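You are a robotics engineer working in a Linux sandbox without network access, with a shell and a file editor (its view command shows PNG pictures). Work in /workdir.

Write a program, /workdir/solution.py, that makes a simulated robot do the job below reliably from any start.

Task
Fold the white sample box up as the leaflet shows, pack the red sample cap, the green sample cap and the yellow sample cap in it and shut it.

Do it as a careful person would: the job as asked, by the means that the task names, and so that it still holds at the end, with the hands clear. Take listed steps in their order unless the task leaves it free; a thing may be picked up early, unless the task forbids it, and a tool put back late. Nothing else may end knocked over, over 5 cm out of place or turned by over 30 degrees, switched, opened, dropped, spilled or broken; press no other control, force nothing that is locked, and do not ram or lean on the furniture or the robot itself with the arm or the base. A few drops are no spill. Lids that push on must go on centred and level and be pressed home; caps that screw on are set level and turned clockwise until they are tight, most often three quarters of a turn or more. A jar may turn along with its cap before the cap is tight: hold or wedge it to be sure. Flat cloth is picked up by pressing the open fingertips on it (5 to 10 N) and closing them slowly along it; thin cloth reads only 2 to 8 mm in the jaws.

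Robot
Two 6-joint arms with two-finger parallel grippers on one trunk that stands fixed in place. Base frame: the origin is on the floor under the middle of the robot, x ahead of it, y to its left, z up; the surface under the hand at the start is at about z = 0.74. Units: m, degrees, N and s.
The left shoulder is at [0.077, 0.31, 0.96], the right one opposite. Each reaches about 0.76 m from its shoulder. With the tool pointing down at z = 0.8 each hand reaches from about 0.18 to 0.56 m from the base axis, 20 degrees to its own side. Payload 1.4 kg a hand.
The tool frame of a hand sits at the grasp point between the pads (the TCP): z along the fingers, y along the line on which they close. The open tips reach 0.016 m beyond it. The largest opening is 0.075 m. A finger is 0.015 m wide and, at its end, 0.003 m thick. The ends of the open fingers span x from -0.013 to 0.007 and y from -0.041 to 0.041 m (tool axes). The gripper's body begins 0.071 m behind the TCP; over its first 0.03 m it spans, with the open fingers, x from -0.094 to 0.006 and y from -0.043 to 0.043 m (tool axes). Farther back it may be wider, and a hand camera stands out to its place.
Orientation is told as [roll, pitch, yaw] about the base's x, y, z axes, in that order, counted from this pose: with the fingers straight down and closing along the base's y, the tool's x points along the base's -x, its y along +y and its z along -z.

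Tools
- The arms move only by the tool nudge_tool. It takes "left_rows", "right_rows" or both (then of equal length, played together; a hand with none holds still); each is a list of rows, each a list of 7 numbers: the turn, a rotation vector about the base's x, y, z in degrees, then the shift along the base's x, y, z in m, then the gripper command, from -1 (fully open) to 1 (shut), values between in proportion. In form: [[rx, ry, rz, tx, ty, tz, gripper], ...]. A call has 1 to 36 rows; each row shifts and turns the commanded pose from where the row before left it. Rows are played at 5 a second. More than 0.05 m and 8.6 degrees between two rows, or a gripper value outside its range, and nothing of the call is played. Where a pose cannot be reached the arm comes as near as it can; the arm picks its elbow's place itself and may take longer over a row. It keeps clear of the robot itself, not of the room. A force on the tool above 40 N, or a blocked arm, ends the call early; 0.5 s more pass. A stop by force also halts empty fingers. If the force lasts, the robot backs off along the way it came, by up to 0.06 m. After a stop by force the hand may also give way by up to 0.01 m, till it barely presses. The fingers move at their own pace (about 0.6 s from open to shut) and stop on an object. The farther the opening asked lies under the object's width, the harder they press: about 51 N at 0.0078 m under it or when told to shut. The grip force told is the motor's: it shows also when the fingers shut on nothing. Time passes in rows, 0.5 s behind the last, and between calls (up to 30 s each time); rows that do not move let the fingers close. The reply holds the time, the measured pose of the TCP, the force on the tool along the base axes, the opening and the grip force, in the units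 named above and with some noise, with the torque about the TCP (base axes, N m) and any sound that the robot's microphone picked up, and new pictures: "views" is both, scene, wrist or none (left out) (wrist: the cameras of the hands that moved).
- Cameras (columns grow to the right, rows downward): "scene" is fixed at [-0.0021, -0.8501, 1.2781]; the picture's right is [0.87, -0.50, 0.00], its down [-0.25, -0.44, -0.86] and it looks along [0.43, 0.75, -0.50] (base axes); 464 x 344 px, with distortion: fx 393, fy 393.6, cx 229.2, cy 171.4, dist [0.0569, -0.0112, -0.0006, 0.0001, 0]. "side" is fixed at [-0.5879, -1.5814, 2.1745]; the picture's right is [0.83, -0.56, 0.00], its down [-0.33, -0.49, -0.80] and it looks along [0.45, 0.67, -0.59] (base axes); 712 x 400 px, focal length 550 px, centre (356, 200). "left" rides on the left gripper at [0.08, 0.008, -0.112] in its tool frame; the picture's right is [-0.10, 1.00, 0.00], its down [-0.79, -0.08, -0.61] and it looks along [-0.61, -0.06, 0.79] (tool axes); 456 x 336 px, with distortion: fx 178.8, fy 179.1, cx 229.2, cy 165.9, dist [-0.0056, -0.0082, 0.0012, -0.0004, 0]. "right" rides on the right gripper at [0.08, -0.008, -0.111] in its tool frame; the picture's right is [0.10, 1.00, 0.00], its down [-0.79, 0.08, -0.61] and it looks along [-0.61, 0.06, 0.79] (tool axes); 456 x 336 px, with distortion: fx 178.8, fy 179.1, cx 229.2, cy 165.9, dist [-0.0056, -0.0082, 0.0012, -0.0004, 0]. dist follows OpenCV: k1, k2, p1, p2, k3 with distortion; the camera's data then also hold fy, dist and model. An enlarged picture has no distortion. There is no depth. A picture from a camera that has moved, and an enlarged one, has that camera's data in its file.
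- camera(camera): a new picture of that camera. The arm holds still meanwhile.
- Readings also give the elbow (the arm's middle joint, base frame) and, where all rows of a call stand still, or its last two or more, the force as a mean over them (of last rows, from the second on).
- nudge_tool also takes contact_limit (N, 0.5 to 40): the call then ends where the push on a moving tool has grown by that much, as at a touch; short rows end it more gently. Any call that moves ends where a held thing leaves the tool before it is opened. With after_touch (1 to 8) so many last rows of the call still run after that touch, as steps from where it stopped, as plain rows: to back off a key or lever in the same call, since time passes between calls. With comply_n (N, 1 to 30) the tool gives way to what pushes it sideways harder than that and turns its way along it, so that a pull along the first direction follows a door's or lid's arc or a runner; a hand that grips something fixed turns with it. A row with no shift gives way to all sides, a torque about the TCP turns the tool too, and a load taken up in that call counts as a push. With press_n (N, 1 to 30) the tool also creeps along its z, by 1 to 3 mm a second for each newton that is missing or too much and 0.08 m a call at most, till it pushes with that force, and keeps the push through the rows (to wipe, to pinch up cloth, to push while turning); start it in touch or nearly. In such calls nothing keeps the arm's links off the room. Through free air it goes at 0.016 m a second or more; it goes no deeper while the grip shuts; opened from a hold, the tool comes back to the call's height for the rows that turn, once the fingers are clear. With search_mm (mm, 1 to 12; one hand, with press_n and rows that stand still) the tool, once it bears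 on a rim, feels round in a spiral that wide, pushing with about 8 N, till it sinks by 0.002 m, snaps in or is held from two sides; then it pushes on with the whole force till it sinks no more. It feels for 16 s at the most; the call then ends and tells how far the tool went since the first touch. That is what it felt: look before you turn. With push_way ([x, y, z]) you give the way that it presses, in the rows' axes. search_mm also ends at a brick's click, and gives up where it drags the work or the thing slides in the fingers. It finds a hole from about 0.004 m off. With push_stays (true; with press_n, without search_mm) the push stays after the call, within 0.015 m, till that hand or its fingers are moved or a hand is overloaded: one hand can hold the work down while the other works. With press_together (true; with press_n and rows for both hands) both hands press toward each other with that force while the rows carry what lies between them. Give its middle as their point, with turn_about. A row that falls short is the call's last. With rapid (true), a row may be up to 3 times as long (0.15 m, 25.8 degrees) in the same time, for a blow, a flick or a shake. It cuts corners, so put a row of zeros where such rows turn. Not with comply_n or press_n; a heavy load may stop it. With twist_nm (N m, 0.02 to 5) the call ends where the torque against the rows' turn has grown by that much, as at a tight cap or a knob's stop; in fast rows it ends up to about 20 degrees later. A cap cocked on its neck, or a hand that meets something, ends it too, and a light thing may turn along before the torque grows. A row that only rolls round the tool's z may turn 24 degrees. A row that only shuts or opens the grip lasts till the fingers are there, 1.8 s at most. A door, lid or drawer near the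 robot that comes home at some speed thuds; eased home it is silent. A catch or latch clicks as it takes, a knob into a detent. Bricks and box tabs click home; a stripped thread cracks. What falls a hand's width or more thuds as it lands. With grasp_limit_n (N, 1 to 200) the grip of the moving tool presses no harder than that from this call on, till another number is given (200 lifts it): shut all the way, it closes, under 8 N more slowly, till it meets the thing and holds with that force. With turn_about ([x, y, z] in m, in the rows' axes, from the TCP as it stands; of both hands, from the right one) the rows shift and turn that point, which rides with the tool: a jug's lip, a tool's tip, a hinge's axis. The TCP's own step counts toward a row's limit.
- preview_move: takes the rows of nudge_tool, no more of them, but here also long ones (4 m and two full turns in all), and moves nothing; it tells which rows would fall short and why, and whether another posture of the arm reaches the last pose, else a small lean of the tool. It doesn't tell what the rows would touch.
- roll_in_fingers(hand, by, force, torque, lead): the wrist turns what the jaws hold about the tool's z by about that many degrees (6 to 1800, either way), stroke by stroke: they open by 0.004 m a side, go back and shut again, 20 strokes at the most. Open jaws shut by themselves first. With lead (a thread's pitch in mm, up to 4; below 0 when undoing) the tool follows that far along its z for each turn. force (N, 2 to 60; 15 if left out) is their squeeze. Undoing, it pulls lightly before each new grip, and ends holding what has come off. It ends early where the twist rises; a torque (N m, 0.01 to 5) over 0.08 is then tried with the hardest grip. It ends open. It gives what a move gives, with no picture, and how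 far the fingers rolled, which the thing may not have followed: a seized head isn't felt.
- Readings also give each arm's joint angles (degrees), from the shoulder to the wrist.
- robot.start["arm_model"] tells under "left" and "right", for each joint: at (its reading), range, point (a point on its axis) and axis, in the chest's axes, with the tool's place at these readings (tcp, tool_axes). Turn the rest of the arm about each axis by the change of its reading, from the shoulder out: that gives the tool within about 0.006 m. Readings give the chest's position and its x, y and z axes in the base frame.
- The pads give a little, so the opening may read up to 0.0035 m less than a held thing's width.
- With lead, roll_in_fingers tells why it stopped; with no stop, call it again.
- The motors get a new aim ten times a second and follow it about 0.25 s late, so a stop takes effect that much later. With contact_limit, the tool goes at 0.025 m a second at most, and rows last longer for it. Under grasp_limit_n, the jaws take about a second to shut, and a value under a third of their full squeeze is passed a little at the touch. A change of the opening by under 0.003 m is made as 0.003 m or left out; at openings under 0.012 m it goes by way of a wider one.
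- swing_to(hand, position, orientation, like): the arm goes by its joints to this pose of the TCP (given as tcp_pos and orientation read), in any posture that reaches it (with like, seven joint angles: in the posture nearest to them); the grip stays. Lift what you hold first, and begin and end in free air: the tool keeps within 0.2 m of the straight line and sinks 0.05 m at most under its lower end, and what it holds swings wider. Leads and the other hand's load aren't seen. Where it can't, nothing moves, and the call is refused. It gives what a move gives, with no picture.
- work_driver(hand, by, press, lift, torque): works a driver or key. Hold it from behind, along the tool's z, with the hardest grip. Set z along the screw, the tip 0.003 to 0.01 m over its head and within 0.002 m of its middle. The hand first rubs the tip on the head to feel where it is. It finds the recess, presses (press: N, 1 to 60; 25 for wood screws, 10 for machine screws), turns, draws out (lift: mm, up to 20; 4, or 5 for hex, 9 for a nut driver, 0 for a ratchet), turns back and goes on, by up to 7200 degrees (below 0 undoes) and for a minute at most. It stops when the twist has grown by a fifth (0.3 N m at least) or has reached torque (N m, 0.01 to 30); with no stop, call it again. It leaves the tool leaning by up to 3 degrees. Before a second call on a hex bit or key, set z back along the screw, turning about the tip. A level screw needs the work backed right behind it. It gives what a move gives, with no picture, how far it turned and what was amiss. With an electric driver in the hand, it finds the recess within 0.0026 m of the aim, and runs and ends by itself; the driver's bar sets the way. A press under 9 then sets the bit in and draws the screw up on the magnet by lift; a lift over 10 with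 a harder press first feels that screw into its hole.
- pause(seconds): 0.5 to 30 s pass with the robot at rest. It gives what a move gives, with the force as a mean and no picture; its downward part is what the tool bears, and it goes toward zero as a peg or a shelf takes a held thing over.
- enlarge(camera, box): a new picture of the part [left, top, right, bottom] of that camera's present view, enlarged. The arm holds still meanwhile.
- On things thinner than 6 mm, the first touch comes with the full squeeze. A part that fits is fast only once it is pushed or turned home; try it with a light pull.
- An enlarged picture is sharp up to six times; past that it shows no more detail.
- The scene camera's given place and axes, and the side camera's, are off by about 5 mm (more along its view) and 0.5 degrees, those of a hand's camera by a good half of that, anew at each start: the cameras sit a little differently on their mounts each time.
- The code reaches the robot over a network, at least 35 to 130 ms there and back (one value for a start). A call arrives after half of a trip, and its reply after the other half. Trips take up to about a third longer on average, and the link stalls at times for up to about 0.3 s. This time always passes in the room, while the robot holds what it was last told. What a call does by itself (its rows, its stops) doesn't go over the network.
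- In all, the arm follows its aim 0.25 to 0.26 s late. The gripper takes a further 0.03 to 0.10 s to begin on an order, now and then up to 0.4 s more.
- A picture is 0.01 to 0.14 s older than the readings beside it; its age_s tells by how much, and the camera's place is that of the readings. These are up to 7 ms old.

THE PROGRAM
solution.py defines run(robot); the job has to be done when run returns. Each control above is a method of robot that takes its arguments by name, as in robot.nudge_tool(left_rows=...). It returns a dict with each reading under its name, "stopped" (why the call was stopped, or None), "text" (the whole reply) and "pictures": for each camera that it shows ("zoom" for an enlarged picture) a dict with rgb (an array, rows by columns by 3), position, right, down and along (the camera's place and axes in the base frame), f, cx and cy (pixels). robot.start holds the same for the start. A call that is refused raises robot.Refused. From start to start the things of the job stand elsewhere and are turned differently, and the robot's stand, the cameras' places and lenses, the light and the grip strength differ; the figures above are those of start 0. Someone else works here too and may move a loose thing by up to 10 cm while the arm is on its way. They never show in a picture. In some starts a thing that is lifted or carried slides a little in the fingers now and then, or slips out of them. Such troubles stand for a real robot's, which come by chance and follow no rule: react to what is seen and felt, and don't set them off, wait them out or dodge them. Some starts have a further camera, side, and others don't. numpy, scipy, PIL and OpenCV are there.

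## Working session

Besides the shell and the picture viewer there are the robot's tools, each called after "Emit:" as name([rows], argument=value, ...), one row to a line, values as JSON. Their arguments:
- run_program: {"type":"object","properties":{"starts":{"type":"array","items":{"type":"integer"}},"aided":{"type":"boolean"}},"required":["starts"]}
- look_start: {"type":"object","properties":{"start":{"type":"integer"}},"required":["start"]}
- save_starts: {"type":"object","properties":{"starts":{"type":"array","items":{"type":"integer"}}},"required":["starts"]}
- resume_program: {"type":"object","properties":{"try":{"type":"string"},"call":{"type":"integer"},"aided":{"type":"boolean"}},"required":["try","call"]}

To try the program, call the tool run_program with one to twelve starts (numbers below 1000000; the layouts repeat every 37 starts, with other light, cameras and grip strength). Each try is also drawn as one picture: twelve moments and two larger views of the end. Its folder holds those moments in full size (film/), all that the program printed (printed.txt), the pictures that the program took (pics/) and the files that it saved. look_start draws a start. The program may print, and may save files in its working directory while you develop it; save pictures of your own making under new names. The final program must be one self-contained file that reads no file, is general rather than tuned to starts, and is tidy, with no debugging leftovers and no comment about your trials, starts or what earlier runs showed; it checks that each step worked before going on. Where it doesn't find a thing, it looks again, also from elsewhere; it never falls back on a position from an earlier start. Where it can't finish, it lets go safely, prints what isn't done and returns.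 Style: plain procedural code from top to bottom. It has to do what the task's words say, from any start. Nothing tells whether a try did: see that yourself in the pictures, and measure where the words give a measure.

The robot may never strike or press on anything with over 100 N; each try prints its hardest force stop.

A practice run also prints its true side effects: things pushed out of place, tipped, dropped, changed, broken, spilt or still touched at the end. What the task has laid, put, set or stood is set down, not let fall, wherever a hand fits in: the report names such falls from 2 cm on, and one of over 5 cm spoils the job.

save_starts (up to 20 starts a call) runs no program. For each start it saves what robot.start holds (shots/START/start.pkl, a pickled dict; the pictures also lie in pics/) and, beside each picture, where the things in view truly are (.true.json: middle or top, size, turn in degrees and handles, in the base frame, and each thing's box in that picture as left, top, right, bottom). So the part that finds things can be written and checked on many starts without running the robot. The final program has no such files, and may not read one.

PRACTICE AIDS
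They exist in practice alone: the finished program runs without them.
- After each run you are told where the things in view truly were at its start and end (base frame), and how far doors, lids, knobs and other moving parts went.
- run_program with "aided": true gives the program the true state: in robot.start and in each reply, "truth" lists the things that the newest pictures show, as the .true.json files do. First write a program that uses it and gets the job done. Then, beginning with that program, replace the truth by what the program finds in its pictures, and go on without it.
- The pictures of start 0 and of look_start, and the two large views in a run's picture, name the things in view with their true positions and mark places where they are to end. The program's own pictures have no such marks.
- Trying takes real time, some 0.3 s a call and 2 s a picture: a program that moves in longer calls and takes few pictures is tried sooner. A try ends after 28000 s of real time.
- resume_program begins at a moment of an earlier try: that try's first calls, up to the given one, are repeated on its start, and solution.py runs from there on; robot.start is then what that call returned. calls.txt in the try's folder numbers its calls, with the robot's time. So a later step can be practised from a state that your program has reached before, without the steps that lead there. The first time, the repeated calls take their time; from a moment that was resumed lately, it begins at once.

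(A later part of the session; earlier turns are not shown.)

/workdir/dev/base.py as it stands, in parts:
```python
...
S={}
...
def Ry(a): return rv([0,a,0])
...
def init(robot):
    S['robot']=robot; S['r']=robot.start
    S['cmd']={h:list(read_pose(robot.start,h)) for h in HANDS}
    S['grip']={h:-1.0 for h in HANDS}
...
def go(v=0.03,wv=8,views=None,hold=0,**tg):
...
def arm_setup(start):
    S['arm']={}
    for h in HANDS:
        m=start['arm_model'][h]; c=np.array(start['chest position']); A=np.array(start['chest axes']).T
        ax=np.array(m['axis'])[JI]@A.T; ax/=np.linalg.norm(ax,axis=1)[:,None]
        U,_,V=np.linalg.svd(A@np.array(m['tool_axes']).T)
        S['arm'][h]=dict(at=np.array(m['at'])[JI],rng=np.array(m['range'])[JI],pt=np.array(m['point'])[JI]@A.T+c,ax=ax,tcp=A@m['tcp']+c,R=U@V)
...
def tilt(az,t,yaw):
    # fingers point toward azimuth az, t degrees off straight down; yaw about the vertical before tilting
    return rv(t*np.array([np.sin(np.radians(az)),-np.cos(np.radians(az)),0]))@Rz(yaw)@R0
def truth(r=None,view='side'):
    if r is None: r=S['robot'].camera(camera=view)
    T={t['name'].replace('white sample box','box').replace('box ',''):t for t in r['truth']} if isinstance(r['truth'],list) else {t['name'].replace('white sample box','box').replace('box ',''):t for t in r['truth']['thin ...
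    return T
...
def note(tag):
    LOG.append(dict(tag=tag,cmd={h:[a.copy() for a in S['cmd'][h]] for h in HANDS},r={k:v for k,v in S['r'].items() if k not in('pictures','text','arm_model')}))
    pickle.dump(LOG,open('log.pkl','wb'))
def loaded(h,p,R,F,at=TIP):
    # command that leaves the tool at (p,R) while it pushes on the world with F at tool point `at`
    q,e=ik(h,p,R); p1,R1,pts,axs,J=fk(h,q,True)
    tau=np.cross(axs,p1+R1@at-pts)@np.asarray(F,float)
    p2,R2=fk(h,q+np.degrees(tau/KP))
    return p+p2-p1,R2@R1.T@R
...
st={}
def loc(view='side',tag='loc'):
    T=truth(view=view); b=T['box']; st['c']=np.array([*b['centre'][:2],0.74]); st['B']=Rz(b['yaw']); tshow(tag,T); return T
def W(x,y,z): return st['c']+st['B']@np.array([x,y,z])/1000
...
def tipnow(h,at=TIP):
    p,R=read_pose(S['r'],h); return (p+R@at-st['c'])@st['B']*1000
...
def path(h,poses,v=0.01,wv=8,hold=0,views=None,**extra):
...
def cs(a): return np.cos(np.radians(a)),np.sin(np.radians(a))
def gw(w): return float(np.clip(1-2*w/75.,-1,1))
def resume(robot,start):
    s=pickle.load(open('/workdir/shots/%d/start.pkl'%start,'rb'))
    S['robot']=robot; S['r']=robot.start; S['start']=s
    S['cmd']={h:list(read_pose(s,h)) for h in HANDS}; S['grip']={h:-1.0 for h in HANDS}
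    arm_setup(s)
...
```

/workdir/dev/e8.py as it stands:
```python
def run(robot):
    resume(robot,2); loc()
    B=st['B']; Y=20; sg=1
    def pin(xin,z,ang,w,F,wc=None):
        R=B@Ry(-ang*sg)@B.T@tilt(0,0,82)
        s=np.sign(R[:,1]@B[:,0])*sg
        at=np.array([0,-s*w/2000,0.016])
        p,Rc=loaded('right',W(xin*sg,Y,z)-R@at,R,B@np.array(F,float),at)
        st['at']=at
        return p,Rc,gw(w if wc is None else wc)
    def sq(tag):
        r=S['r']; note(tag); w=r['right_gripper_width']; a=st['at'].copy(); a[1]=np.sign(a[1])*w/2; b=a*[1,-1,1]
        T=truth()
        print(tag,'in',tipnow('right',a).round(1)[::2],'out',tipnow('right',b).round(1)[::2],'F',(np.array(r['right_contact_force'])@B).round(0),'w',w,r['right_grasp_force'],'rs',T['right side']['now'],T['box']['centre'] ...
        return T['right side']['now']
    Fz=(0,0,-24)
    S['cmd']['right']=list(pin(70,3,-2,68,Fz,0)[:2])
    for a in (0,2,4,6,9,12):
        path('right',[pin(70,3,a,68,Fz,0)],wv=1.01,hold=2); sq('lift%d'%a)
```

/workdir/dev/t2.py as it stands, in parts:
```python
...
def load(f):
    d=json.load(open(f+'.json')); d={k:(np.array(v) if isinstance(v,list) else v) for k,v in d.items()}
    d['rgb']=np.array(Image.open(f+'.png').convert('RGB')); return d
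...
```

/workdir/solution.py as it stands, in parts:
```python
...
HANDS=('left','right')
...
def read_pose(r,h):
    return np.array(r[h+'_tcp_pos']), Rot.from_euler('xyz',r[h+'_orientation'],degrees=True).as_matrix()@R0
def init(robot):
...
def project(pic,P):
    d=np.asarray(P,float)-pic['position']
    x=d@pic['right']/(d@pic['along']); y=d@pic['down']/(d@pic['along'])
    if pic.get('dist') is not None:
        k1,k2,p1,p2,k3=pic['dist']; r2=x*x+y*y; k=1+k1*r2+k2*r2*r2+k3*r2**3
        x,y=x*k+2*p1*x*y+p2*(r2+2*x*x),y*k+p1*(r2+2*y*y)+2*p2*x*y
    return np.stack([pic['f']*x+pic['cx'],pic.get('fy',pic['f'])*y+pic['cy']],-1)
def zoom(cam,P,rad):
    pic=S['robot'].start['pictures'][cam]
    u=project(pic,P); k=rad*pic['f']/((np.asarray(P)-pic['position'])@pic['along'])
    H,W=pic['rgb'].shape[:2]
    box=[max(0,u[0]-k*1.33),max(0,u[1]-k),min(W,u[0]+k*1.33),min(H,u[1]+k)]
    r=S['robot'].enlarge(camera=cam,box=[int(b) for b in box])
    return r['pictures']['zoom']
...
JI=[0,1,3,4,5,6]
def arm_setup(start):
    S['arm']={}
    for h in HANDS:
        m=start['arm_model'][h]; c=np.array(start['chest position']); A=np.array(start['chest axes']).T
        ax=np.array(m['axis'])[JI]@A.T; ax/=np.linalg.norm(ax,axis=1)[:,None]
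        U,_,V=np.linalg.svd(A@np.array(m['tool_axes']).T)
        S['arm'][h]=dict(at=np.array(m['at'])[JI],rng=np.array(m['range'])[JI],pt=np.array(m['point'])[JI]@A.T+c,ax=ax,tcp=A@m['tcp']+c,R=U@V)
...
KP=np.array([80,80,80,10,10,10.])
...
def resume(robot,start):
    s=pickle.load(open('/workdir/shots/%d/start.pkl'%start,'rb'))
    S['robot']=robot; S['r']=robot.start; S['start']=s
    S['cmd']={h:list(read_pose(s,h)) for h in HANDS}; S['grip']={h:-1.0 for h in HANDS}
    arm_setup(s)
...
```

```bash
cd /workdir; cat > dev/e7.py <<'E'
def run(robot):
    init(robot); arm_setup(robot.start); loc()
    B=st['B']; Y=20; sg=1
    def pin(xin,z,ang,w,F,wc=None):
        R=B@Ry(-ang*sg)@B.T@tilt(0,0,82)
        s=np.sign(R[:,1]@B[:,0])*sg
        at=np.array([0,-s*w/2000,0.016])
        p,Rc=loaded('right',W(xin*sg,Y,z)-R@at,R,B@np.array(F,float),at)
        st['at']=at
        return p,Rc,gw(w if wc is None else wc)
    def sq(tag):
        r=S['r']; note(tag); w=r['right_gripper_width']; a=st['at'].copy(); a[1]=np.sign(a[1])*w/2; b=a*[1,-1,1]
        T=truth()
        print(tag,'in',tipnow('right',a).round(1)[::2],'out',tipnow('right',b).round(1)[::2],'F',(np.array(r['right_contact_force'])@B).round(0),'T',(np.array(r['right_ft_torque'])@B).round(2)[1],'w',w,r['right_grasp_force'],'rs',T['right side']['now'],T['box']['centre'][:2],T['box']['tilt'])
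        return T['right side']['now']
    go(right=pin(68,80,0,75,(0,0,0))); go(right=pin(68,15,0,75,(0,0,0)))
    Fz=(0,0,-26)
    path('right',[pin(68,7,-5,75,(0,0,0))],v=0.004,hold=2); sq('hover')
    path('right',[pin(68,3,-5,75,(0,0,-3))],v=0.002,hold=2); sq('touch')
    path('right',[pin(68,3,-5,75,Fz)],v=0.006,hold=2); sq('down')
    path('right',[pin(70,3,-5,68,Fz,0)],hold=8,grasp_limit_n=18); sq('close')
    w=S['r']['right_gripper_width']*1000; x=138.5-w
    path('right',[pin(x,3,a,w-max(a,0)*0.1,Fz,0) for a in range(-2,31,4)],wv=4.1,hold=2); sq('lift')
    if S['r']['right_grasp_force']<3: return
    path('right',[pin(x,3,30,75,(0,0,-8))],hold=4); th=sq('rel')
    for t,d in ((22,24),(30,24),(40,24),(50,24)):
        t0=max(0,th-50); x=86.4-d
        path('right',[pin(x+10,70,t0,75,(0,0,0)),pin(x+2,10,t0,75,(0,0,0)),pin(x,3,t0,75,(0,0,0))],v=0.015,hold=1)
        path('right',[pin(x,3,t0,75,(0,0,-20))],hold=1)
        def wid(th,t): return min(75,(52*cs(th)[0]+d)*cs(t)[0]+52*cs(th)[1]*cs(t)[1])
        path('right',[pin(x,3,t0,wid(th,t0),(0,0,-20),0)],hold=6,grasp_limit_n=12); sq('close')
        for a in np.linspace(t0,t,4)[1:]:
            w=S['r']['right_gripper_width']*1000
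            path('right',[pin(x,3,a,w-3,(0,0,-20),0)],wv=4,hold=3); sq('roll%d'%a)
            if S['r']['right_gripper_width']<0.003: return
        w=S['r']['right_gripper_width']*1000
        path('right',[pin(x,3,t,w,(0,0,-8))],hold=0)
        path('right',[pin(x,3,t,ww,(0,0,-8)) for ww in np.linspace(w,75,5)],hold=3); th=sq('rel')
        loc()
E
cat dev/base.py dev/e7.py > solution.py
```

```text
(no output)
```

Emit:
run_program(starts=[2], aided=true)

```text
start 2: the program ran to its end; ended at 92 s after 65 calls; force stops 0; side effects: sample carton is still touched; sample carton right side is still touched; picture: runs/019_start2/film.png
truly, at the start (base frame, m): white sample box middle [0.409, -0.18, 0.741], turned 172.0 degrees; red sample cap middle [0.278, 0.177, 0.753], turned 145.0 degrees; white sample box inside top [0.409, -0.182, 0.743], turned 172.0 degrees; green sample cap middle [0.496, 0.147, 0.753], turned 28.0 degrees; yellow sample cap middle [0.381, 0.129, 0.753], turned 1.0 degrees; white sample box right side middle [0.298, -0.164, 0.741], turned to 0.0 degrees (shut 90.0, open 0.0); white sample box right front ear middle [0.315, -0.048, 0.741], turned to -0.0 degrees (shut 90.0, open 0.0); white sample box front wall middle [0.426, -0.064, 0.741], turned to -0.0 degrees (shut 90.0, open 0.0); white sample box right back ear middle [0.282, -0.28, 0.741], turned to 0.0 degrees (shut 90.0, open 0.0); purple paste jar middle [0.235, 0.345, 0.759], turned -90.0 degrees; white sample box inner wall middle [0.434, -0.007, 0.741], turned to 0.0 degrees (shut 90.0, open 0.0); white sample box wall top middle [0.43, -0.035, 0.741], turned to -0.0 degrees (shut 90.0, open 0.0); white sample box back wall middle [0.393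, -0.296, 0.741], turned to -0.0 degrees (shut 90.0, open 0.0); white sample box left side middle [0.52, -0.196, 0.741], turned to 0.0 degrees (shut 90.0, open 0.0); teal box middle [0.42, 0.43, 0.767], turned -90.0 degrees; white sample box left front ear middle [0.537, -0.08, 0.741], turned to -0.0 degrees (shut 90.0, open 0.0)
truly, at the end (base frame, m): white sample box middle [0.436, -0.185, 0.741], turned 170.0 degrees; red sample cap middle [0.278, 0.177, 0.753], turned 145.0 degrees; white sample box inside top [0.435, -0.187, 0.743], turned 170.0 degrees; green sample cap middle [0.496, 0.147, 0.753], turned 28.0 degrees; yellow sample cap middle [0.381, 0.129, 0.753], turned 1.0 degrees; white sample box right side middle [0.364, -0.173, 0.763], turned to 123.2 degrees (shut 90.0, open 0.0); white sample box right back ear middle [0.344, -0.288, 0.763], turned to 0.0 degrees (shut 90.0, open 0.0); white sample box back wall middle [0.416, -0.301, 0.742], turned to 0.0 degrees (shut 90.0, open 0.0); white sample box right front ear middle [0.384, -0.057, 0.763], turned to 0.0 degrees (shut 90.0, open 0.0); white sample box front wall middle [0.456, -0.07, 0.742], turned to 0.1 degrees (shut 90.0, open 0.0); white sample box wall top middle [0.461, -0.041, 0.742], turned to -0.0 degrees (shut 90.0, open 0.0); white sample box left side middle [0.546, -0.204, 0.742], turned to 0.0 degrees (shut 90.0, open 0.0); white sample box inner wall middle [0.466, -0.013, 0.742], turned to -0.0 degrees (shut 90.0, open 0.0); white sample box left back ear middle [0.526, -0.319, 0.742], turned to 0.1 degrees (shut 90.0, open 0.0); white sample box right lid wing middle [0.295, -0.397, 0.742], turned to 0.0 degrees (shut 90.0, open 0.0); white sample box lid middle [0.396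, -0.411, 0.742], turned to -0.0 degrees (shut 90.0, open 0.0)
truly, parts that move: white sample box right side turns from 90 (shut) to 0 (open) degrees: 0 at the start, 0 to 123.2 on the way, 123.2 at the end; white sample box right front ear turns from 90 (shut) to 0 (open) degrees: -0 at the start, -0 to -0 on the way, 0 at the end; white sample box front wall turns from 90 (shut) to 0 (open) degrees: -0 at the start, -0 to 0.2 on the way, 0.1 at the end; white sample box right back ear turns from 90 (shut) to 0 (open) degrees: 0 at the start, 0 to 0 on the way, 0 at the end; white sample box inner wall turns from 90 (shut) to 0 (open) degrees: 0 at the start, 0 to 0 on the way, -0 at the end; white sample box wall top turns from 90 (shut) to 0 (open) degrees: -0 at the start, -0 to -0 on the way, -0 at the end; white sample box back wall turns from 90 (shut) to 0 (open) degrees: -0 at the start, -0 to 0.1 on the way, 0 at the end; white sample box left side turns from 90 (shut) to 0 (open) degrees: 0 at the start, 0 to 0 on the way, 0 at the end
 0.0 rs 0.0 [0.409, -0.18] 0
touch in [70.  7.] out [144.7   1.3] F [-0. -1.  8.] T -0.32 w 0.0749 0.0 rs 0.0 [0.409, -0.18] 0
down in [75.7  1.5] out [149.9  -0.5] F [-5.  1. 28.] T -0.59 w 0.0742 0.0 rs 0.0 [0.409, -0.18] 0
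close in [82.2  1.9] out [146.6  -0.3] F [-1. -1. 29.] T 0.36 w 0.0644 14.8 rs -0.0 [0.404, -0.179] 0
lift in [87.   3.9] out [130.4  30.9] F [ 1. -0. 24.] T 0.51 w 0.0511 7.7 rs 36.9 [0.405, -0.179] 0
rel in [89.9  5.2] out [151.6  46.4] F [ 1. -2.  9.] T 0.13 w 0.0742 0.1 rs 15.1 [0.406, -0.179] 0
close in [65.7  3.2] out [137.3   3.8] F [ 0. -0. 21.] T 0.74 w 0.0716 14.4 rs 15.1 [0.409, -0.181] 0
roll7 in [65.1  3.5] out [135.  13.] F [ 2. -1. 21.] T 0.72 w 0.0706 7.6 rs 26.1 [0.409, -0.181] 0
roll14 in [64.9  3.7] out [131.4  21.4] F [ 2. -0. 21.] T 0.71 w 0.0688 8.9 rs 36.7 [0.409, -0.181] 0
roll22 in [66.1  3.6] out [126.1  28.1] F [ 1. -1. 19.] T 0.55 w 0.0648 8.3 rs 46.6 [0.409, -0.181] 0
rel in [67.1  4.8] out [135.6  33.9] F [ 1.  1. 11.] T 0.26 w 0.0745 0.1 rs 22.1 [0.409, -0.181] 0
loc box [0.409, -0.181, 0.741] 172.0 0 {'rs': 22.1}
close in [66.5  3.3] out [136.    3.9] F [ 1. -0. 22.] T 0.72 w 0.0695 14.4 rs 22.2 [0.409, -0.181] 0
roll10 in [66.4  3.5] out [131.9  15.4] F [ 2. -1. 21.] T 0.66 w 0.0666 9.4 rs 37.3 [0.409, -0.181] 0
roll20 in [66.7  3.6] out [125.1  25.4] F [ 1. -0. 20.] T 0.52 w 0.0623 7.6 rs 52.0 [0.409, -0.181] 0
roll30 in [74.3  4.1] out [115.2  29. ] F [ 1. -1. 18.] T 0.3 w 0.0479 6.3 rs 54.3 [0.419, -0.182] 0
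rel in [74.8  5.2] out [137.4  45.7] F [ 1. -1.  9.] T 0.19 w 0.0745 0.1 rs 29.9 [0.421, -0.183] 0
loc box [0.421, -0.183, 0.741] 171.0 0 {'rs': 29.9}
close in [66.9  3.2] out [131.3   3.6] F [ 0. -0. 20.] T 0.58 w 0.0644 9.8 rs 30.3 [0.422, -0.183] 0
roll13 in [67.8  3.5] out [124.4  17.3] F [ 1. -0. 21.] T 0.45 w 0.0583 7.1 rs 50.1 [0.422, -0.183] 0
roll26 in [76.2  4.2] out [113.9  24.4] F [-0. -1. 20.] T 0.33 w 0.0428 6.9 rs 60.2 [0.43, -0.185] 0
roll40 in [75.6  4.3] out [105.7  32.2] F [ 3.  1. 21.] T 0.22 w 0.041 7.5 rs 74.8 [0.43, -0.184] 0
rel in [75.4  6. ] out [129.8  56.8] F [ 0. -0.  8.] T 0.13 w 0.0745 0.1 rs 39.8 [0.431, -0.185] 0
loc box [0.431, -0.185, 0.741] 170.0 0 {'rs': 39.8}
close in [67.5  2.8] out [115.7   2.4] F [ 0.  2. 20.] T 0.59 w 0.0482 4.1 rs 56.3 [0.433, -0.185] 0
roll16 in [70.6  3.6] out [85.2  7.6] F [-0. -1. 19.] T 0.17 w 0.0151 6.6 rs 105.8 [0.433, -0.185] 0
roll33 in [77.4  3.6] out [79.8  5.3] F [ 3. -0. 18.] T 0.17 w 0.0029 12.9 rs 123.2 [0.436, -0.185] 0
```

```bash
cd /workdir; tail -3 runs/019_start2/calls.txt; python3 - <<'E'
s=open('/workdir/dev/e7.py').read()
a=s.index("    go(right=pin(68,80")
s=s[:a].replace("init(robot); arm_setup(robot.start); loc()","resume(robot,2); loc()")
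s+='''    S['cmd']['right']=pickle.load(open('/workdir/runs/019_start2/log.pkl','rb'))[-1]['cmd']['right']
    def rel(t,x):
        w=S['r']['right_gripper_width']*1000
        path('right',[pin(x,3,t,w,(0,0,-8))],hold=0)
        path('right',[pin(x,3,t,ww,(0,0,-8)) for ww in np.linspace(w,75,6)],hold=3); return sq('rel')
    path('right',[pin(78,3,20,3,(0,0,-12),0)],hold=1); sq('back')
    rel(10,78); loc()
    for t,hold in ((33,20),(45,0),(55,0),(65,0)):
        path('right',[pin(78,3,5,75,(0,0,-12))],hold=1)
        path('right',[pin(78,3,5,ww,(0,0,-12)) for ww in (55,40,25,10)]+[pin(78,3,5,6,(0,0,-12),0)],hold=3,grasp_limit_n=25)
        path('right',[pin(80,3,t,3,(0,0,-12),0)],hold=3); sq('fold%d'%t)
        if hold: robot.pause(seconds=hold)
        path('right',[pin(78,3,15,3,(0,0,-12),0)],hold=1)
        rel(10,78); loc()
    robot.pause(seconds=30); sq('wait')
'''
open('/workdir/dev/e8.py','w').write(s)
E
cat dev/base.py dev/e8.py > solution.py
```

```text
63 89.0 s camera
64 91.7 s nudge_tool
65 91.8 s camera
```

Emit:
resume_program(try="019_start2", call=64, aided=true)

```text
start 2: the program ran to its end; ended at 200 s after 46 calls; force stops 0; side effects: none; picture: runs/020_start2/film.png
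truly, at the start (base frame, m): white sample box middle [0.409, -0.18, 0.741], turned 172.0 degrees; red sample cap middle [0.278, 0.177, 0.753], turned 145.0 degrees; white sample box inside top [0.409, -0.182, 0.743], turned 172.0 degrees; green sample cap middle [0.496, 0.147, 0.753], turned 28.0 degrees; yellow sample cap middle [0.381, 0.129, 0.753], turned 1.0 degrees; white sample box right side middle [0.298, -0.164, 0.741], turned to 0.0 degrees (shut 90.0, open 0.0); white sample box right front ear middle [0.315, -0.048, 0.741], turned to -0.0 degrees (shut 90.0, open 0.0); white sample box front wall middle [0.426, -0.064, 0.741], turned to -0.0 degrees (shut 90.0, open 0.0); white sample box right back ear middle [0.282, -0.28, 0.741], turned to 0.0 degrees (shut 90.0, open 0.0); purple paste jar middle [0.235, 0.345, 0.759], turned -90.0 degrees; white sample box inner wall middle [0.434, -0.007, 0.741], turned to 0.0 degrees (shut 90.0, open 0.0); white sample box wall top middle [0.43, -0.035, 0.741], turned to -0.0 degrees (shut 90.0, open 0.0); white sample box back wall middle [0.393, -0.296, 0.741], turned to -0.0 degrees (shut 90.0, open 0.0); white sample box left side middle [0.52, -0.196, 0.741], turned to 0.0 degrees (shut 90.0, open 0.0); teal box middle [0.42, 0.43, 0.767], turned -90.0 degrees; white sample box left front ear middle [0.537, -0.08, 0.741], turned to -0.0 degrees (shut 90.0, open 0.0)
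truly, at the end (base frame, m): white sample box middle [0.508, -0.195, 0.742], turned 172.0 degrees; red sample cap middle [0.278, 0.177, 0.753], turned 145.0 degrees; white sample box inside top [0.507, -0.197, 0.743], turned 172.0 degrees; green sample cap middle [0.496, 0.147, 0.753], turned 28.0 degrees; yellow sample cap middle [0.381, 0.129, 0.753], turned 1.0 degrees; white sample box right side middle [0.412, -0.182, 0.765], turned to 68.0 degrees (shut 90.0, open 0.0); white sample box right back ear middle [0.396, -0.298, 0.765], turned to 0.0 degrees (shut 90.0, open 0.0); white sample box right front ear middle [0.429, -0.065, 0.765], turned to 0.0 degrees (shut 90.0, open 0.0); white sample box back wall middle [0.491, -0.311, 0.741], turned to -0.0 degrees (shut 90.0, open 0.0); white sample box front wall middle [0.524, -0.079, 0.742], turned to 0.4 degrees (shut 90.0, open 0.0); white sample box wall top middle [0.528, -0.05, 0.742], turned to -0.0 degrees (shut 90.0, open 0.0); white sample box inner wall middle [0.532, -0.022, 0.742], turned to -0.1 degrees (shut 90.0, open 0.0); white sample box right lid wing middle [0.374, -0.411, 0.742], turned to 0.0 degrees (shut 90.0, open 0.0); white sample box left side middle [0.619, -0.211, 0.742], turned to 1.1 degrees (shut 90.0, open 0.0); white sample box lid middle [0.476, -0.422, 0.741], turned to 0.0 degrees (shut 90.0, open 0.0); white sample box left back ear middle [0.602, -0.326, 0.743], turned to 1.1 degrees (shut 90.0, open 0.0)
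truly, parts that move: white sample box right side turns from 90 (shut) to 0 (open) degrees: 0 at the start, 0 to 123.2 on the way, 68 at the end; white sample box right front ear turns from 90 (shut) to 0 (open) degrees: -0 at the start, -0 to -0 on the way, 0 at the end; white sample box front wall turns from 90 (shut) to 0 (open) degrees: -0 at the start, -0 to 0.8 on the way, 0.4 at the end; white sample box right back ear turns from 90 (shut) to 0 (open) degrees: 0 at the start, 0 to 0 on the way, 0 at the end; white sample box inner wall turns from 90 (shut) to 0 (open) degrees: 0 at the start, -0.1 to 0 on the way, -0.1 at the end; white sample box wall top turns from 90 (shut) to 0 (open) degrees: -0 at the start, -0.1 to -0 on the way, -0 at the end; white sample box back wall turns from 90 (shut) to 0 (open) degrees: -0 at the start, -0 to 0.1 on the way, -0 at the end; white sample box left side turns from 90 (shut) to 0 (open) degrees: 0 at the start, 0 to 1.1 on the way, 1.1 at the end
loc box [0.436, -0.185, 0.741] 170.0 0 {'rs': 123.2}
back in [84.4  4.6] out [87.1  5.7] F [-0. -1. 14.] T 0.0 w 0.0029 12.7 rs 111.6 [0.436, -0.185] 0
rel in [81.9  4.2] out [154.7  18.6] F [-0. -1. 10.] T 0.35 w 0.0742 0.2 rs 66.5 [0.439, -0.186] 0
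loc box [0.439, -0.186, 0.741] 170.0 0 {'rs': 66.5}
fold33 in [55.8  3.8] out [58.7  5.3] F [ 4.  1. 16.] T 1.63 w 0.0032 26.5 rs 111.9 [0.468, -0.187] 0
rel in [59.   4.1] out [133.3  12.9] F [-3.  1.  8.] T 0.33 w 0.0749 0.1 rs 66.4 [0.468, -0.186] 0
loc box [0.468, -0.186, 0.741] 172.0 0 {'rs': 66.4, 'ls': 0.6, 'lbe': 0.7}
fold45 in [62.3  5.5] out [67.6  9.2] F [-1. -2. 16.] T 1.55 w 0.0065 24.7 rs 116.9 [0.492, -0.186] 0
rel in [63.  4.] out [137.8   7.8] F [-2.  0.  7.] T 0.27 w 0.0749 0.0 rs 66.5 [0.492, -0.186] 0
loc box [0.492, -0.186, 0.741] 173.0 0 {'rs': 66.5, 'fw': 0.6, 'ls': 0.9, 'lbe': 1.1}
fold55 in [83.2  5.5] out [85.8  7.4] F [ 1. -2. 14.] T 1.47 w 0.0032 25.1 rs 120.2 [0.495, -0.186] 0
rel in [70.  16.4] out [143.    1.8] F [-3. -1.  2.] T 0.01 w 0.0745 0.0 rs 68.0 [0.496, -0.187] 0
loc box [0.496, -0.187, 0.742] 173.0 0 {'rs': 68.0, 'ls': 0.8, 'lbe': 0.9}
fold65 in [63.5  5.1] out [67.6  7.5] F [-1. -3. 17.] T 1.88 w 0.0047 23.1 rs 113.0 [0.519, -0.195] 0
rel in [74.4 28.9] out [144.5   2.5] F [-2. -1.  3.] T -0.02 w 0.0749 0.1 rs 68.0 [0.508, -0.195] 0
loc box [0.508, -0.195, 0.742] 172.0 0 {'rs': 68.0, 'ls': 1.1, 'lbe': 1.1}
wait in [87.3 28.9] out [157.4   2.5] F [-2. -1.  3.] T -0.02 w 0.0749 0.1 rs 68.0 [0.508, -0.195] 0
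```

```bash
cd /workdir; python3 - <<'E'
import pickle
for l in pickle.load(open('runs/020_start2/log.pkl','rb')):
    r=l['r']; print(l['tag'],r['right_joint angles'],r['right_orientation'],[k for k in r if 'reach' in k])
s=pickle.load(open('shots/2/start.pkl','rb')); print(s['arm_model']['right'])
E
```

```text
back [21.4, 47.0, 0.0, 94.6, 56.9, 78.3, -61.5] [21.8, -1.0, 80.8] []
rel [27.1, 33.4, 0.0, 114.8, 40.6, 82.8, -55.1] [11.2, -0.8, 81.6] []
fold33 [19.3, 57.2, 0.0, 76.8, 69.7, 78.6, -65.1] [26.2, 0.3, 82.0] []
rel [26.3, 34.1, 0.0, 113.5, 37.4, 85.4, -56.3] [6.7, -1.1, 82.3] []
fold45 [17.2, 73.5, 0.0, 48.1, 91.5, 76.8, -69.5] [35.3, 0.6, 83.0] ['right hand out of reach, approached as far as the arm can']
rel [25.1, 35.2, 0.0, 111.7, 34.5, 86.9, -57.2] [2.9, -1.8, 82.3] []
fold55 [16.8, 73.9, 0.0, 47.0, 91.4, 76.7, -69.6] [34.7, 0.2, 82.6] ['right hand out of reach, approached as far as the arm can']
rel [28.4, 29.8, 0.0, 121.7, 17.8, 94.4, -54.3] [-11.3, -2.8, 82.6] []
fold65 [16.3, 73.3, 0.0, 45.2, 88.6, 77.6, -69.5] [29.6, -1.1, 82.5] ['right hand out of reach, approached as far as the arm can']
rel [31.4, 25.8, 0.0, 130.0, 5.8, 100.2, -51.9] [-20.7, -3.6, 82.3] []
wait [31.4, 25.8, 0.0, 130.0, 5.8, 100.2, -51.9] [-20.7, -3.6, 82.3] []
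{'at': [29.44, 13.18, 0.0, 89.36, 77.54, 89.81, 29.61], 'range': [[-148.0, 173.0], [-88.0, 118.0], [0.0, 0.0], [2.0, 175.0], [-88.0, 88.0], [2.0, 178.0], [-118.0, 118.0]], 'point': [[0.06, -0.3, -0.0409], [0.0774, -0.2901, 0.0], [0.0774, -0.2901, 0.0], [0.1298, -0.2606, 0.257], [0.3494, -0.1366, 0.2625], [0.3838, -0.1173, 0.1884], [0.3493, -0.1366, 0.1532]], 'axis': [[0.0, 0.0, 1.0], [-0.4915, 0.8709, 0.0], [0.0, 0.0, 0.0], [-0.4915, 0.8709, 0.0], [-0.4915, 0.8709, 0.0], [-0.8709, -0.4915, 0.0012], [-0.0027, 0.0024, -1.0]], 'slides': [False, False, False, False, False, False, False], 'tcp': [0.3049, -0.1362, 0.0223], 'tool_axes': [[-1.0, 0.003, 0.0027], [0.003, 1.0, 0.0023], [-0.0027, 0.0024, -1.0]]}
```

```bash
cd /workdir; cat > dev/lib.py <<'E'
import numpy as np, cv2, pickle, time, json, os
from scipy.spatial.transform import Rotation as Rot
R0=np.diag([-1.,1,-1]); HANDS=('left','right'); S={}; st={}
TIP=np.array([0,0,0.016]); KP=np.array([80,80,80,10,10,10.]); JI=[0,1,3,4,5,6]
def rv(v): return Rot.from_rotvec(np.radians(np.asarray(v,float))).as_matrix()
def Rz(a): return rv([0,0,a])
def Rx(a): return rv([a,0,0])
def Ry(a): return rv([0,a,0])
def cs(a): return np.cos(np.radians(a)),np.sin(np.radians(a))
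def gw(w): return float(np.clip(1-2*w/75.,-1,1))
def read_pose(r,h):
    return np.array(r[h+'_tcp_pos']), Rot.from_euler('xyz',r[h+'_orientation'],degrees=True).as_matrix()@R0
def arm_setup(start):
    S['arm']={}
    for h in HANDS:
        m=start['arm_model'][h]; c=np.array(start['chest position']); A=np.array(start['chest axes']).T
        ax=np.array(m['axis'])[JI]@A.T; ax/=np.linalg.norm(ax,axis=1)[:,None]
        U,_,V=np.linalg.svd(A@np.array(m['tool_axes']).T)
        S['arm'][h]=dict(at=np.array(m['at'])[JI],rng=np.array(m['range'])[JI],pt=np.array(m['point'])[JI]@A.T+c,ax=ax,tcp=A@m['tcp']+c,R=U@V)
def rodr(a,t):
    K=np.array([[0,-a[2],a[1]],[a[2],0,-a[0]],[-a[1],a[0],0]]); return np.eye(3)+np.sin(t)*K+(1-np.cos(t))*K@K
def fk(h,q,full=False):
    m=S['arm'][h]; R=np.eye(3); t=np.zeros(3); pts=[]; axs=[]
    for i in range(6):
        pts.append(R@m['pt'][i]+t); axs.append(R@m['ax'][i])
        Q=rodr(m['ax'][i],np.radians(q[i]-m['at'][i]))
        t=t+R@(m['pt'][i]-Q@m['pt'][i]); R=R@Q
    p=R@m['tcp']+t; Rt=R@m['R']
    if not full: return p,Rt
    pts=np.array(pts); axs=np.array(axs)
    return p,Rt,pts,axs,np.vstack([np.cross(axs,p-pts).T,axs.T])
def ik(h,p,R,q0=None):
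    m=S['arm'][h]
    if q0 is None:
        a=np.degrees(np.arctan2(p[1]-m['pt'][0][1],p[0]-m['pt'][0][0]))*m['ax'][0][2]
        q0=[a,45,85,40,90,0]
    q=np.array(q0,float)
    for it in range(60):
        pc,Rc,_,_,J=fk(h,q,True)
        e=np.r_[p-pc,0.2*Rot.from_matrix(R@Rc.T).as_rotvec()]
        if np.linalg.norm(e)<2e-5: break
        J=J*np.array([1,1,1,.2,.2,.2])[:,None]
        dq=np.degrees(np.linalg.solve(J.T@J+1e-5*np.eye(6),J.T@e))
        q=np.clip(q+dq*min(1,20/np.abs(dq).max()),m['rng'][:,0],m['rng'][:,1])
    return q,np.linalg.norm(e)
def loaded(h,p,R,F,at=TIP):
    q,e=ik(h,p,R)
    if e>1e-3: print('IK!',h,p.round(3),q.round(0),round(e,4))
    p1,R1,pts,axs,J=fk(h,q,True)
    tau=np.cross(axs,p1+R1@at-pts)@np.asarray(F,float)
    p2,R2=fk(h,q+np.degrees(tau/KP))
    return p+p2-p1,R2@R1.T@R
def begin(robot,start,frm=None):
    s=pickle.load(open('/workdir/shots/%d/start.pkl'%start,'rb')) if frm else robot.start
    S.update(robot=robot,r=robot.start,start=s,n=0,hist={}); arm_setup(s)
    S['cmd']={h:list(read_pose(s,h)) for h in HANDS}; S['grip']={h:-1.0 for h in HANDS}
    if frm:
        S['n']=frm[1]; S['hist']=pickle.load(open('/workdir/runs/%s/hist.pkl'%frm[0],'rb'))
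        k=S['hist'][frm[1]]; S['cmd']=k['cmd']; S['grip']=k['grip']; st.update(k['st'])
        S['hist']={n:v for n,v in S['hist'].items() if n<=frm[1]}
def call(name,**kw):
    r=getattr(S['robot'],name)(**kw); S['n']+=1
    if 'left_tcp_pos' in r: S['r']=r
    if r.get('stopped'):
        print('STOP',r['stopped'])
        if 'measured one' in r['stopped']:
            for h in HANDS:
                if h+'_rows' in kw: S['cmd'][h]=list(read_pose(r,h))
    for k in r:
        if 'reach' in k: print('REACH',S['n'],k[:60],str(r[k])[:80])
    S['hist'][S['n']]=pickle.loads(pickle.dumps(dict(cmd=S['cmd'],grip=S['grip'],st=st,r={k:v for k,v in r.items() if k not in('pictures','text','truth')})))
    pickle.dump(S['hist'],open('hist.pkl','wb'))
    return r
def mkrows(h,poses,v,wv):
    rows=[]; p0,Ra=S['cmd'][h]; out=[]
    for p,R,g in poses:
        w=np.degrees(Rot.from_matrix(R@Ra.T).as_rotvec())
        n=max(1,int(np.ceil(np.linalg.norm(p-p0)/v-1e-6)),int(np.ceil(np.linalg.norm(w)/wv-1e-6)))
        for i in range(1,n+1):
            rows.append([float(x) for x in (*(w/n),*((p-p0)/n),g)]); out.append((p0+(p-p0)*i/n,rv(w*i/n)@Ra,g))
        p0,Ra=p,R
    return rows,out
def move(v=0.012,wv=8,hold=0,views=None,extra={},**tg):
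    RR={h:mkrows(h,P,v,wv) for h,P in tg.items()}; n=max(len(x[0]) for x in RR.values())+hold
    for h,(rows,out) in RR.items():
        k=n-len(rows); rows+=[[0,0,0,0,0,0,out[-1][2]]]*k; out+=[out[-1]]*k
    for i in range(0,n,36):
        kw={h+'_rows':RR[h][0][i:i+36] for h in RR}
        if views and i+36>=n: kw['views']=views
        for h in RR:
            p,R,g=RR[h][1][min(n,i+36)-1]; S['cmd'][h]=[p,R]; S['grip'][h]=g
        r=call('nudge_tool',**kw,**extra)
        if r['stopped']: break
    return r
def jpath(h,p,R,g,frm=None):
    frm=frm or S['cmd'][h]
    q0,_=ik(h,*frm[:2]); q1,e=ik(h,p,R)
    n=max(1,int(np.abs(q1-q0).max()/7)+1,int(np.linalg.norm(p-frm[0])/0.035)+1)
    return [(*fk(h,q0+(q1-q0)*i/n),g) for i in range(1,n)]+[(p,R,g)]
def travel(views=None,**tg):
    return move(v=0.048,wv=8.5,views=views,**{h:jpath(h,*t) for h,t in tg.items()})
def project(pic,P):
    d=np.asarray(P,float)-pic['position']
    x=d@pic['right']/(d@pic['along']); y=d@pic['down']/(d@pic['along'])
    if pic.get('dist') is not None:
        k1,k2,p1,p2,k3=pic['dist']; r2=x*x+y*y; k=1+k1*r2+k2*r2*r2+k3*r2**3
        x,y=x*k+2*p1*x*y+p2*(r2+2*x*x),y*k+p1*(r2+2*y*y)+2*p2*x*y
    return np.stack([pic['f']*x+pic['cx'],pic.get('fy',pic['f'])*y+pic['cy']],-1)
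def zoom(P=None,rad=0.16,cam='scene'):
    P=W(0,0,30) if P is None else W(*P)
    pic=S['start']['pictures'][cam]
    u=project(pic,P); k=rad*pic['f']/((np.asarray(P)-pic['position'])@pic['along'])
    H,Wd=pic['rgb'].shape[:2]
    box=[max(0,u[0]-k*1.33),max(0,u[1]-k),min(Wd,u[0]+k*1.33),min(H,u[1]+k)]
    return call('enlarge',camera=cam,box=[int(b) for b in box])
def truth(r=None):
    if r is None: r=zoom()
    L=r['truth'] if isinstance(r['truth'],list) else r['truth']['things']
    return {t['name'].replace('white sample box','box').replace('box ',''):t for t in L}
def angles(T): return ' '.join('%s=%.0f'%(''.join(w[0] for w in k.split()),t['now']) for k,t in T.items() if 'now' in t and abs(t['now'])>0.9)
def loc(tag='loc',r=None,upd=True):
    T=truth(r); b=T.get('box')
    if b and upd: st['c']=np.array([*b['centre'][:2],0.74]); st['B']=Rz(b['yaw'])
    b=b or {}
    print('#%d'%S['n'],tag,b.get('centre'),b.get('yaw'),b.get('tilt') or '',angles(T)); return T
def W(x,y,z): return st['c']+st['B']@np.array([x,y,z])/1000
def ori(cam,lx=0,ly=0,tx=0,ty=0):
    # camera side toward box azimuth cam; body leans (lx,ly); then leans on by (tx,ty)
    return st['B']@rv([-ty,tx,0])@rv([-ly,lx,0])@Rz(cam+180)@R0
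def finger(R,d,w):
    # tip of the finger that lies toward box direction d
    return np.array([0,np.sign(R[:,1]@(st['B']@np.array([d[0],d[1],0.])))*w/2000,0.016])
def tp(h,P,R,F=(0,0,0),w=0,at=TIP,wc=None):
    return (*loaded(h,W(*P)-R@at,R,st['B']@np.array(F,float),at),gw(w if wc is None else wc))
def tipnow(h,at=TIP):
    p,R=read_pose(S['r'],h); return (p+R@at-st['c'])@st['B']*1000
def sh(tag,h):
    r=S['r']; w=r[h+'_gripper_width']
    a,b=[tipnow(h,TIP+[0,s*w/2,0]).round(1) for s in(1,-1)]
    print('#%d'%S['n'],tag,h[0],a,b if w>0.004 else '','F',(np.array(r[h+'_contact_force'])@st['B']).round(0),'w',round(w*1000,1),r[h+'_grasp_force'])
np.set_printoptions(suppress=True,linewidth=200)
E
cat > dev/ops.py <<'E'
def hold(h,P,R,N=22):
    up=tp(h,(P[0],P[1],P[2]+70),R)
    travel(**{h:up})
    move(**{h:[tp(h,(P[0],P[1],P[2]+8),R)]},v=0.025)
    move(**{h:[tp(h,P,R,(0,0,-2))]},v=0.004,hold=1)
    move(**{h:[tp(h,P,R,(0,0,-N))]},v=0.01,hold=1); sh('hold',h)
    st['hold'+h]=(P,R)
def unhold(h,up=90):
    P,R=st['hold'+h]
    move(**{h:[tp(h,P,R),tp(h,(P[0],P[1],up),R)]},v=0.02)
def pinch(h,C,d,L,R,top=30,din=17,N=26):
    # crease point C, outward direction d, flap length L
    C=np.array([*C,0.]); d=np.array([*d,0.]); up=np.array([0,0,1.]); B=st['B']
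    def pose(x,z,a,w,F=0,wc=None,mid=False):
        Q=B@rv(a*np.cross(d,up))@B.T@R; at=finger(R,-d,w)
        p=W(*(C+x*d+z*up))-Q@at
        return (*loaded(h,p,Q,[0,0,-F],at*[1,-1,1] if mid else at),gw(w if wc is None else wc))
    w0=min(75,L+din+6)
    travel(**{h:pose(-din,70,-5,w0)})
    move(**{h:[pose(-din,14,-5,w0)]},v=0.025)
    move(**{h:[pose(-din,6,-5,w0,3,mid=True)]},v=0.003,hold=1)
    move(**{h:[pose(-din,3,-5,w0,N)]},v=0.006,hold=1); sh('down',h)
    move(**{h:[pose(-din,3,-5,L+din,N,0)]},hold=7,extra=dict(grasp_limit_n=18)); sh('close',h)
    w=S['r'][h+'_gripper_width']*1000; x=L+0.5-w
    move(**{h:[pose(x,3,a,w-max(a,0)*0.1,N,0) for a in np.linspace(-2,top,9)]},wv=5,v=0.03,hold=1); sh('lift',h)
    ok=S['r'][h+'_grasp_force']>3
    move(**{h:[pose(x,3,top,75,8)]},hold=2)
    move(**{h:[pose(x,10,top,75),pose(x+10,25,10,75)]},v=0.02)
    return ok
def plow(h,C,d,L,R,th0,end=165,r=40):
    C=np.array([*C,0.]); d=np.array([*d,0.]); up=np.array([0,0,1.])
    at=finger(R,d,75)
    def pose(x,z,F=(0,0,0)): return tp(h,C+x*d+z*up,R,F,75,at)
    c,s=cs(th0); z0=3; buy=L*s-z0
    move(**{h:[pose(L*c+8,L*s+12),pose(L*c+6,z0)]},v=0.012)
    P=[]
    for th in np.arange(th0,end+0.1,(end-th0)/18):
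        c,s=cs(th); n=-s*d+c*up
        if th<=90: x=L*c+3*s-max(0,(80-th)/65*3); z=L*s-np.interp(th,[th0,90],[buy,L-r])+3*(th>th0)
        else: x=r*c+3*s; z=3+r*s-3*c
        P.append(pose(x,z,4*n))
    move(**{h:P},v=0.02,hold=2); sh('plow',h); loc('over',upd=False)
    move(**{h:[pose(r*cs(a)[0]+3,3+r*cs(a)[1]+3) for a in np.linspace(end,90,6)]+[pose(15,r+5),pose(20,80)]},v=0.02); loc('back')
E
cat > dev/e9.py <<'E'
def run(robot):
    begin(robot,2); loc()
    RB=ori(90,0,15)
    pinch('right',(86.4,45),(1,0),51.6,RB); T=loc('pinched')
    hold('left',(12,-45,3),ori(0,8,-27))
    plow('right',(86.4,45),(1,0),51.6,ori(90,0,20),T['right side']['now'])
E
cat dev/lib.py dev/ops.py dev/e9.py > solution.py
cat > dev/chk.py <<'E'
import sys; sys.path.insert(0,'/workdir/dev')
from lib import *
s=pickle.load(open('/workdir/shots/2/start.pkl','rb')); arm_setup(s)
st['c']=np.array([0.409,-0.18,0.74]); st['B']=Rz(172)
def q(h,P,R,at=TIP):
    a,e=ik(h,W(*P)-R@at,R); print(h,P,a.round(0),round(e,4))
E
python3 - <<'E'
exec(open('/workdir/dev/chk.py').read())
q('left',(12,-45,3),ori(0,8,-27))
q('left',(12,-45,73),ori(0,8,-27))
for x in (105,-105): 
  for t in (5,-30): q('right',(x,45,3),ori(90,0,15,t*np.sign(x),0))
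for x,z in ((100,3),(50,43),(10,15),(-100,3),(-50,43),(-100,73)): q('right',(x,45,z),ori(90,0,20))
E
```

```text
left (12, -45, 3) [43. 63. 65. 30. 73. 39.] 0.0
left (12, -45, 73) [43. 57. 60. 40. 73. 39.] 0.0
right (105, 45, 3) [ 22.  15. 146.   7.  79. -60.] 0.0
right (105, 45, 3) [ 12.  42. 109.  53.  66. -71.] 0.0
right (-105, 45, 3) [  7.  56.  73.  52.  74. -75.] 0.0
right (-105, 45, 3) [ 11.  36. 123. -12.  85. -73.] 0.0
right (100, 45, 3) [ 16.  17. 143.  12.  72. -65.] 0.0
right (50, 45, 43) [ 12.  18. 128.  27.  71. -69.] 0.0
right (10, 45, 15) [ 10.  29. 120.  25.  71. -71.] 0.0
right (-100, 45, 3) [  5.  49.  86.  40.  71. -76.] 0.0
right (-50, 45, 43) [  7.  35. 101.  39.  71. -74.] 0.0
right (-100, 45, 73) [  5.  42.  81.  52.  71. -76.] 0.0
```

```bash
cd /workdir; ls dev; tail -8 solution.py
```

```text
base.py
chk.py
e1.py
e2.py
e3.py
e4.py
e5.py
e6.py
e7.py
e8.py
e9.py
fitkp.py
kin.py
lib.py
mont.py
ops.py
t1.py
t2.py
t3.py
t4.py
    move(**{h:P},v=0.02,hold=2); sh('plow',h); loc('over',upd=False)
    move(**{h:[pose(r*cs(a)[0]+3,3+r*cs(a)[1]+3) for a in np.linspace(end,90,6)]+[pose(15,r+5),pose(20,80)]},v=0.02); loc('back')
def run(robot):
    begin(robot,2); loc()
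    RB=ori(90,0,15)
    pinch('right',(86.4,45),(1,0),51.6,RB); T=loc('pinched')
    hold('left',(12,-45,3),ori(0,8,-27))
    plow('right',(86.4,45),(1,0),51.6,ori(90,0,20),T['right side']['now'])
```

Emit:
run_program(starts=[2], aided=true)

```text
start 2: the program crashed; ended at 0 s after 0 calls; force stops 0; side effects: none; picture: runs/021_start2/film.png
truly, at the start (base frame, m): white sample box middle [0.409, -0.18, 0.741], turned 172.0 degrees; red sample cap middle [0.278, 0.177, 0.753], turned 145.0 degrees; white sample box inside top [0.409, -0.182, 0.743], turned 172.0 degrees; green sample cap middle [0.496, 0.147, 0.753], turned 28.0 degrees; yellow sample cap middle [0.381, 0.129, 0.753], turned 1.0 degrees; white sample box right side middle [0.298, -0.164, 0.741], turned to 0.0 degrees (shut 90.0, open 0.0); white sample box right front ear middle [0.315, -0.048, 0.741], turned to -0.0 degrees (shut 90.0, open 0.0); white sample box front wall middle [0.426, -0.064, 0.741], turned to -0.0 degrees (shut 90.0, open 0.0); white sample box right back ear middle [0.282, -0.28, 0.741], turned to 0.0 degrees (shut 90.0, open 0.0); purple paste jar middle [0.235, 0.345, 0.759], turned -90.0 degrees; white sample box inner wall middle [0.434, -0.007, 0.741], turned to 0.0 degrees (shut 90.0, open 0.0); white sample box wall top middle [0.43, -0.035, 0.741], turned to -0.0 degrees (shut 90.0, open 0.0); white sample box back wall middle [0.393, -0.296, 0.741], turned to -0.0 degrees (shut 90.0, open 0.0); white sample box left side middle [0.52, -0.196, 0.741], turned to 0.0 degrees (shut 90.0, open 0.0); teal box middle [0.42, 0.43, 0.767], turned -90.0 degrees; white sample box left front ear middle [0.537, -0.08, 0.741], turned to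 -0.0 degrees (shut 90.0, open 0.0)
truly, at the end (base frame, m): white sample box middle [0.409, -0.18, 0.741], turned 172.0 degrees; red sample cap middle [0.278, 0.177, 0.753], turned 145.0 degrees; white sample box inside top [0.409, -0.182, 0.743], turned 172.0 degrees; green sample cap middle [0.496, 0.147, 0.753], turned 28.0 degrees; yellow sample cap middle [0.381, 0.129, 0.753], turned 1.0 degrees; white sample box right side middle [0.298, -0.164, 0.741], turned to 0.0 degrees (shut 90.0, open 0.0); white sample box right front ear middle [0.315, -0.048, 0.741], turned to -0.0 degrees (shut 90.0, open 0.0); white sample box front wall middle [0.426, -0.064, 0.741], turned to -0.0 degrees (shut 90.0, open 0.0); white sample box right back ear middle [0.282, -0.28, 0.741], turned to 0.0 degrees (shut 90.0, open 0.0); purple paste jar middle [0.235, 0.345, 0.759], turned -90.0 degrees; white sample box inner wall middle [0.434, -0.007, 0.741], turned to 0.0 degrees (shut 90.0, open 0.0); white sample box wall top middle [0.43, -0.035, 0.741], turned to -0.0 degrees (shut 90.0, open 0.0); white sample box back wall middle [0.393, -0.296, 0.741], turned to -0.0 degrees (shut 90.0, open 0.0); white sample box left side middle [0.52, -0.196, 0.741], turned to 0.0 degrees (shut 90.0, open 0.0); teal box middle [0.42, 0.43, 0.767], turned -90.0 degrees; white sample box left front ear middle [0.537, -0.08, 0.741], turned to -0.0 degrees (shut 90.0, open 0.0)
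truly, parts that move: white sample box right side turns from 90 (shut) to 0 (open) degrees: 0 at the start, 0 to 0 on the way, 0 at the end; white sample box right front ear turns from 90 (shut) to 0 (open) degrees: -0 at the start, -0 to -0 on the way, -0 at the end; white sample box front wall turns from 90 (shut) to 0 (open) degrees: -0 at the start, -0 to -0 on the way, -0 at the end; white sample box right back ear turns from 90 (shut) to 0 (open) degrees: 0 at the start, 0 to 0 on the way, 0 at the end; white sample box inner wall turns from 90 (shut) to 0 (open) degrees: 0 at the start, 0 to 0 on the way, 0 at the end; white sample box wall top turns from 90 (shut) to 0 (open) degrees: -0 at the start, -0 to -0 on the way, -0 at the end; white sample box back wall turns from 90 (shut) to 0 (open) degrees: -0 at the start, -0 to -0 on the way, -0 at the end; white sample box left side turns from 90 (shut) to 0 (open) degrees: 0 at the start, 0 to 0 on the way, 0 at the end
Traceback (most recent call last):
  File "solution.py", line 186, in run
    begin(robot,2); loc()
                    ~~~^^
  File "solution.py", line 122, in loc
    T=truth(r); b=T.get('box')
  File "solution.py", line 117, in truth
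    if r is None: r=zoom()
                    ~~~~^^
  File "solution.py", line 110, in zoom
    P=W(0,0,30) if P is None else W(*P)
      ~^^^^^^^^
  File "solution.py", line 126, in W
    def W(x,y,z): return st['c']+st['B']@np.array([x,y,z])/1000
                         ~~^^^^^
KeyError: 'c'
```

```bash
cd /workdir; sed -i "s/begin(robot,2); loc()/begin(robot,2); loc(r=robot.start)/" dev/e9.py; cat dev/lib.py dev/ops.py dev/e9.py > solution.py
```

```text
(no output)
```

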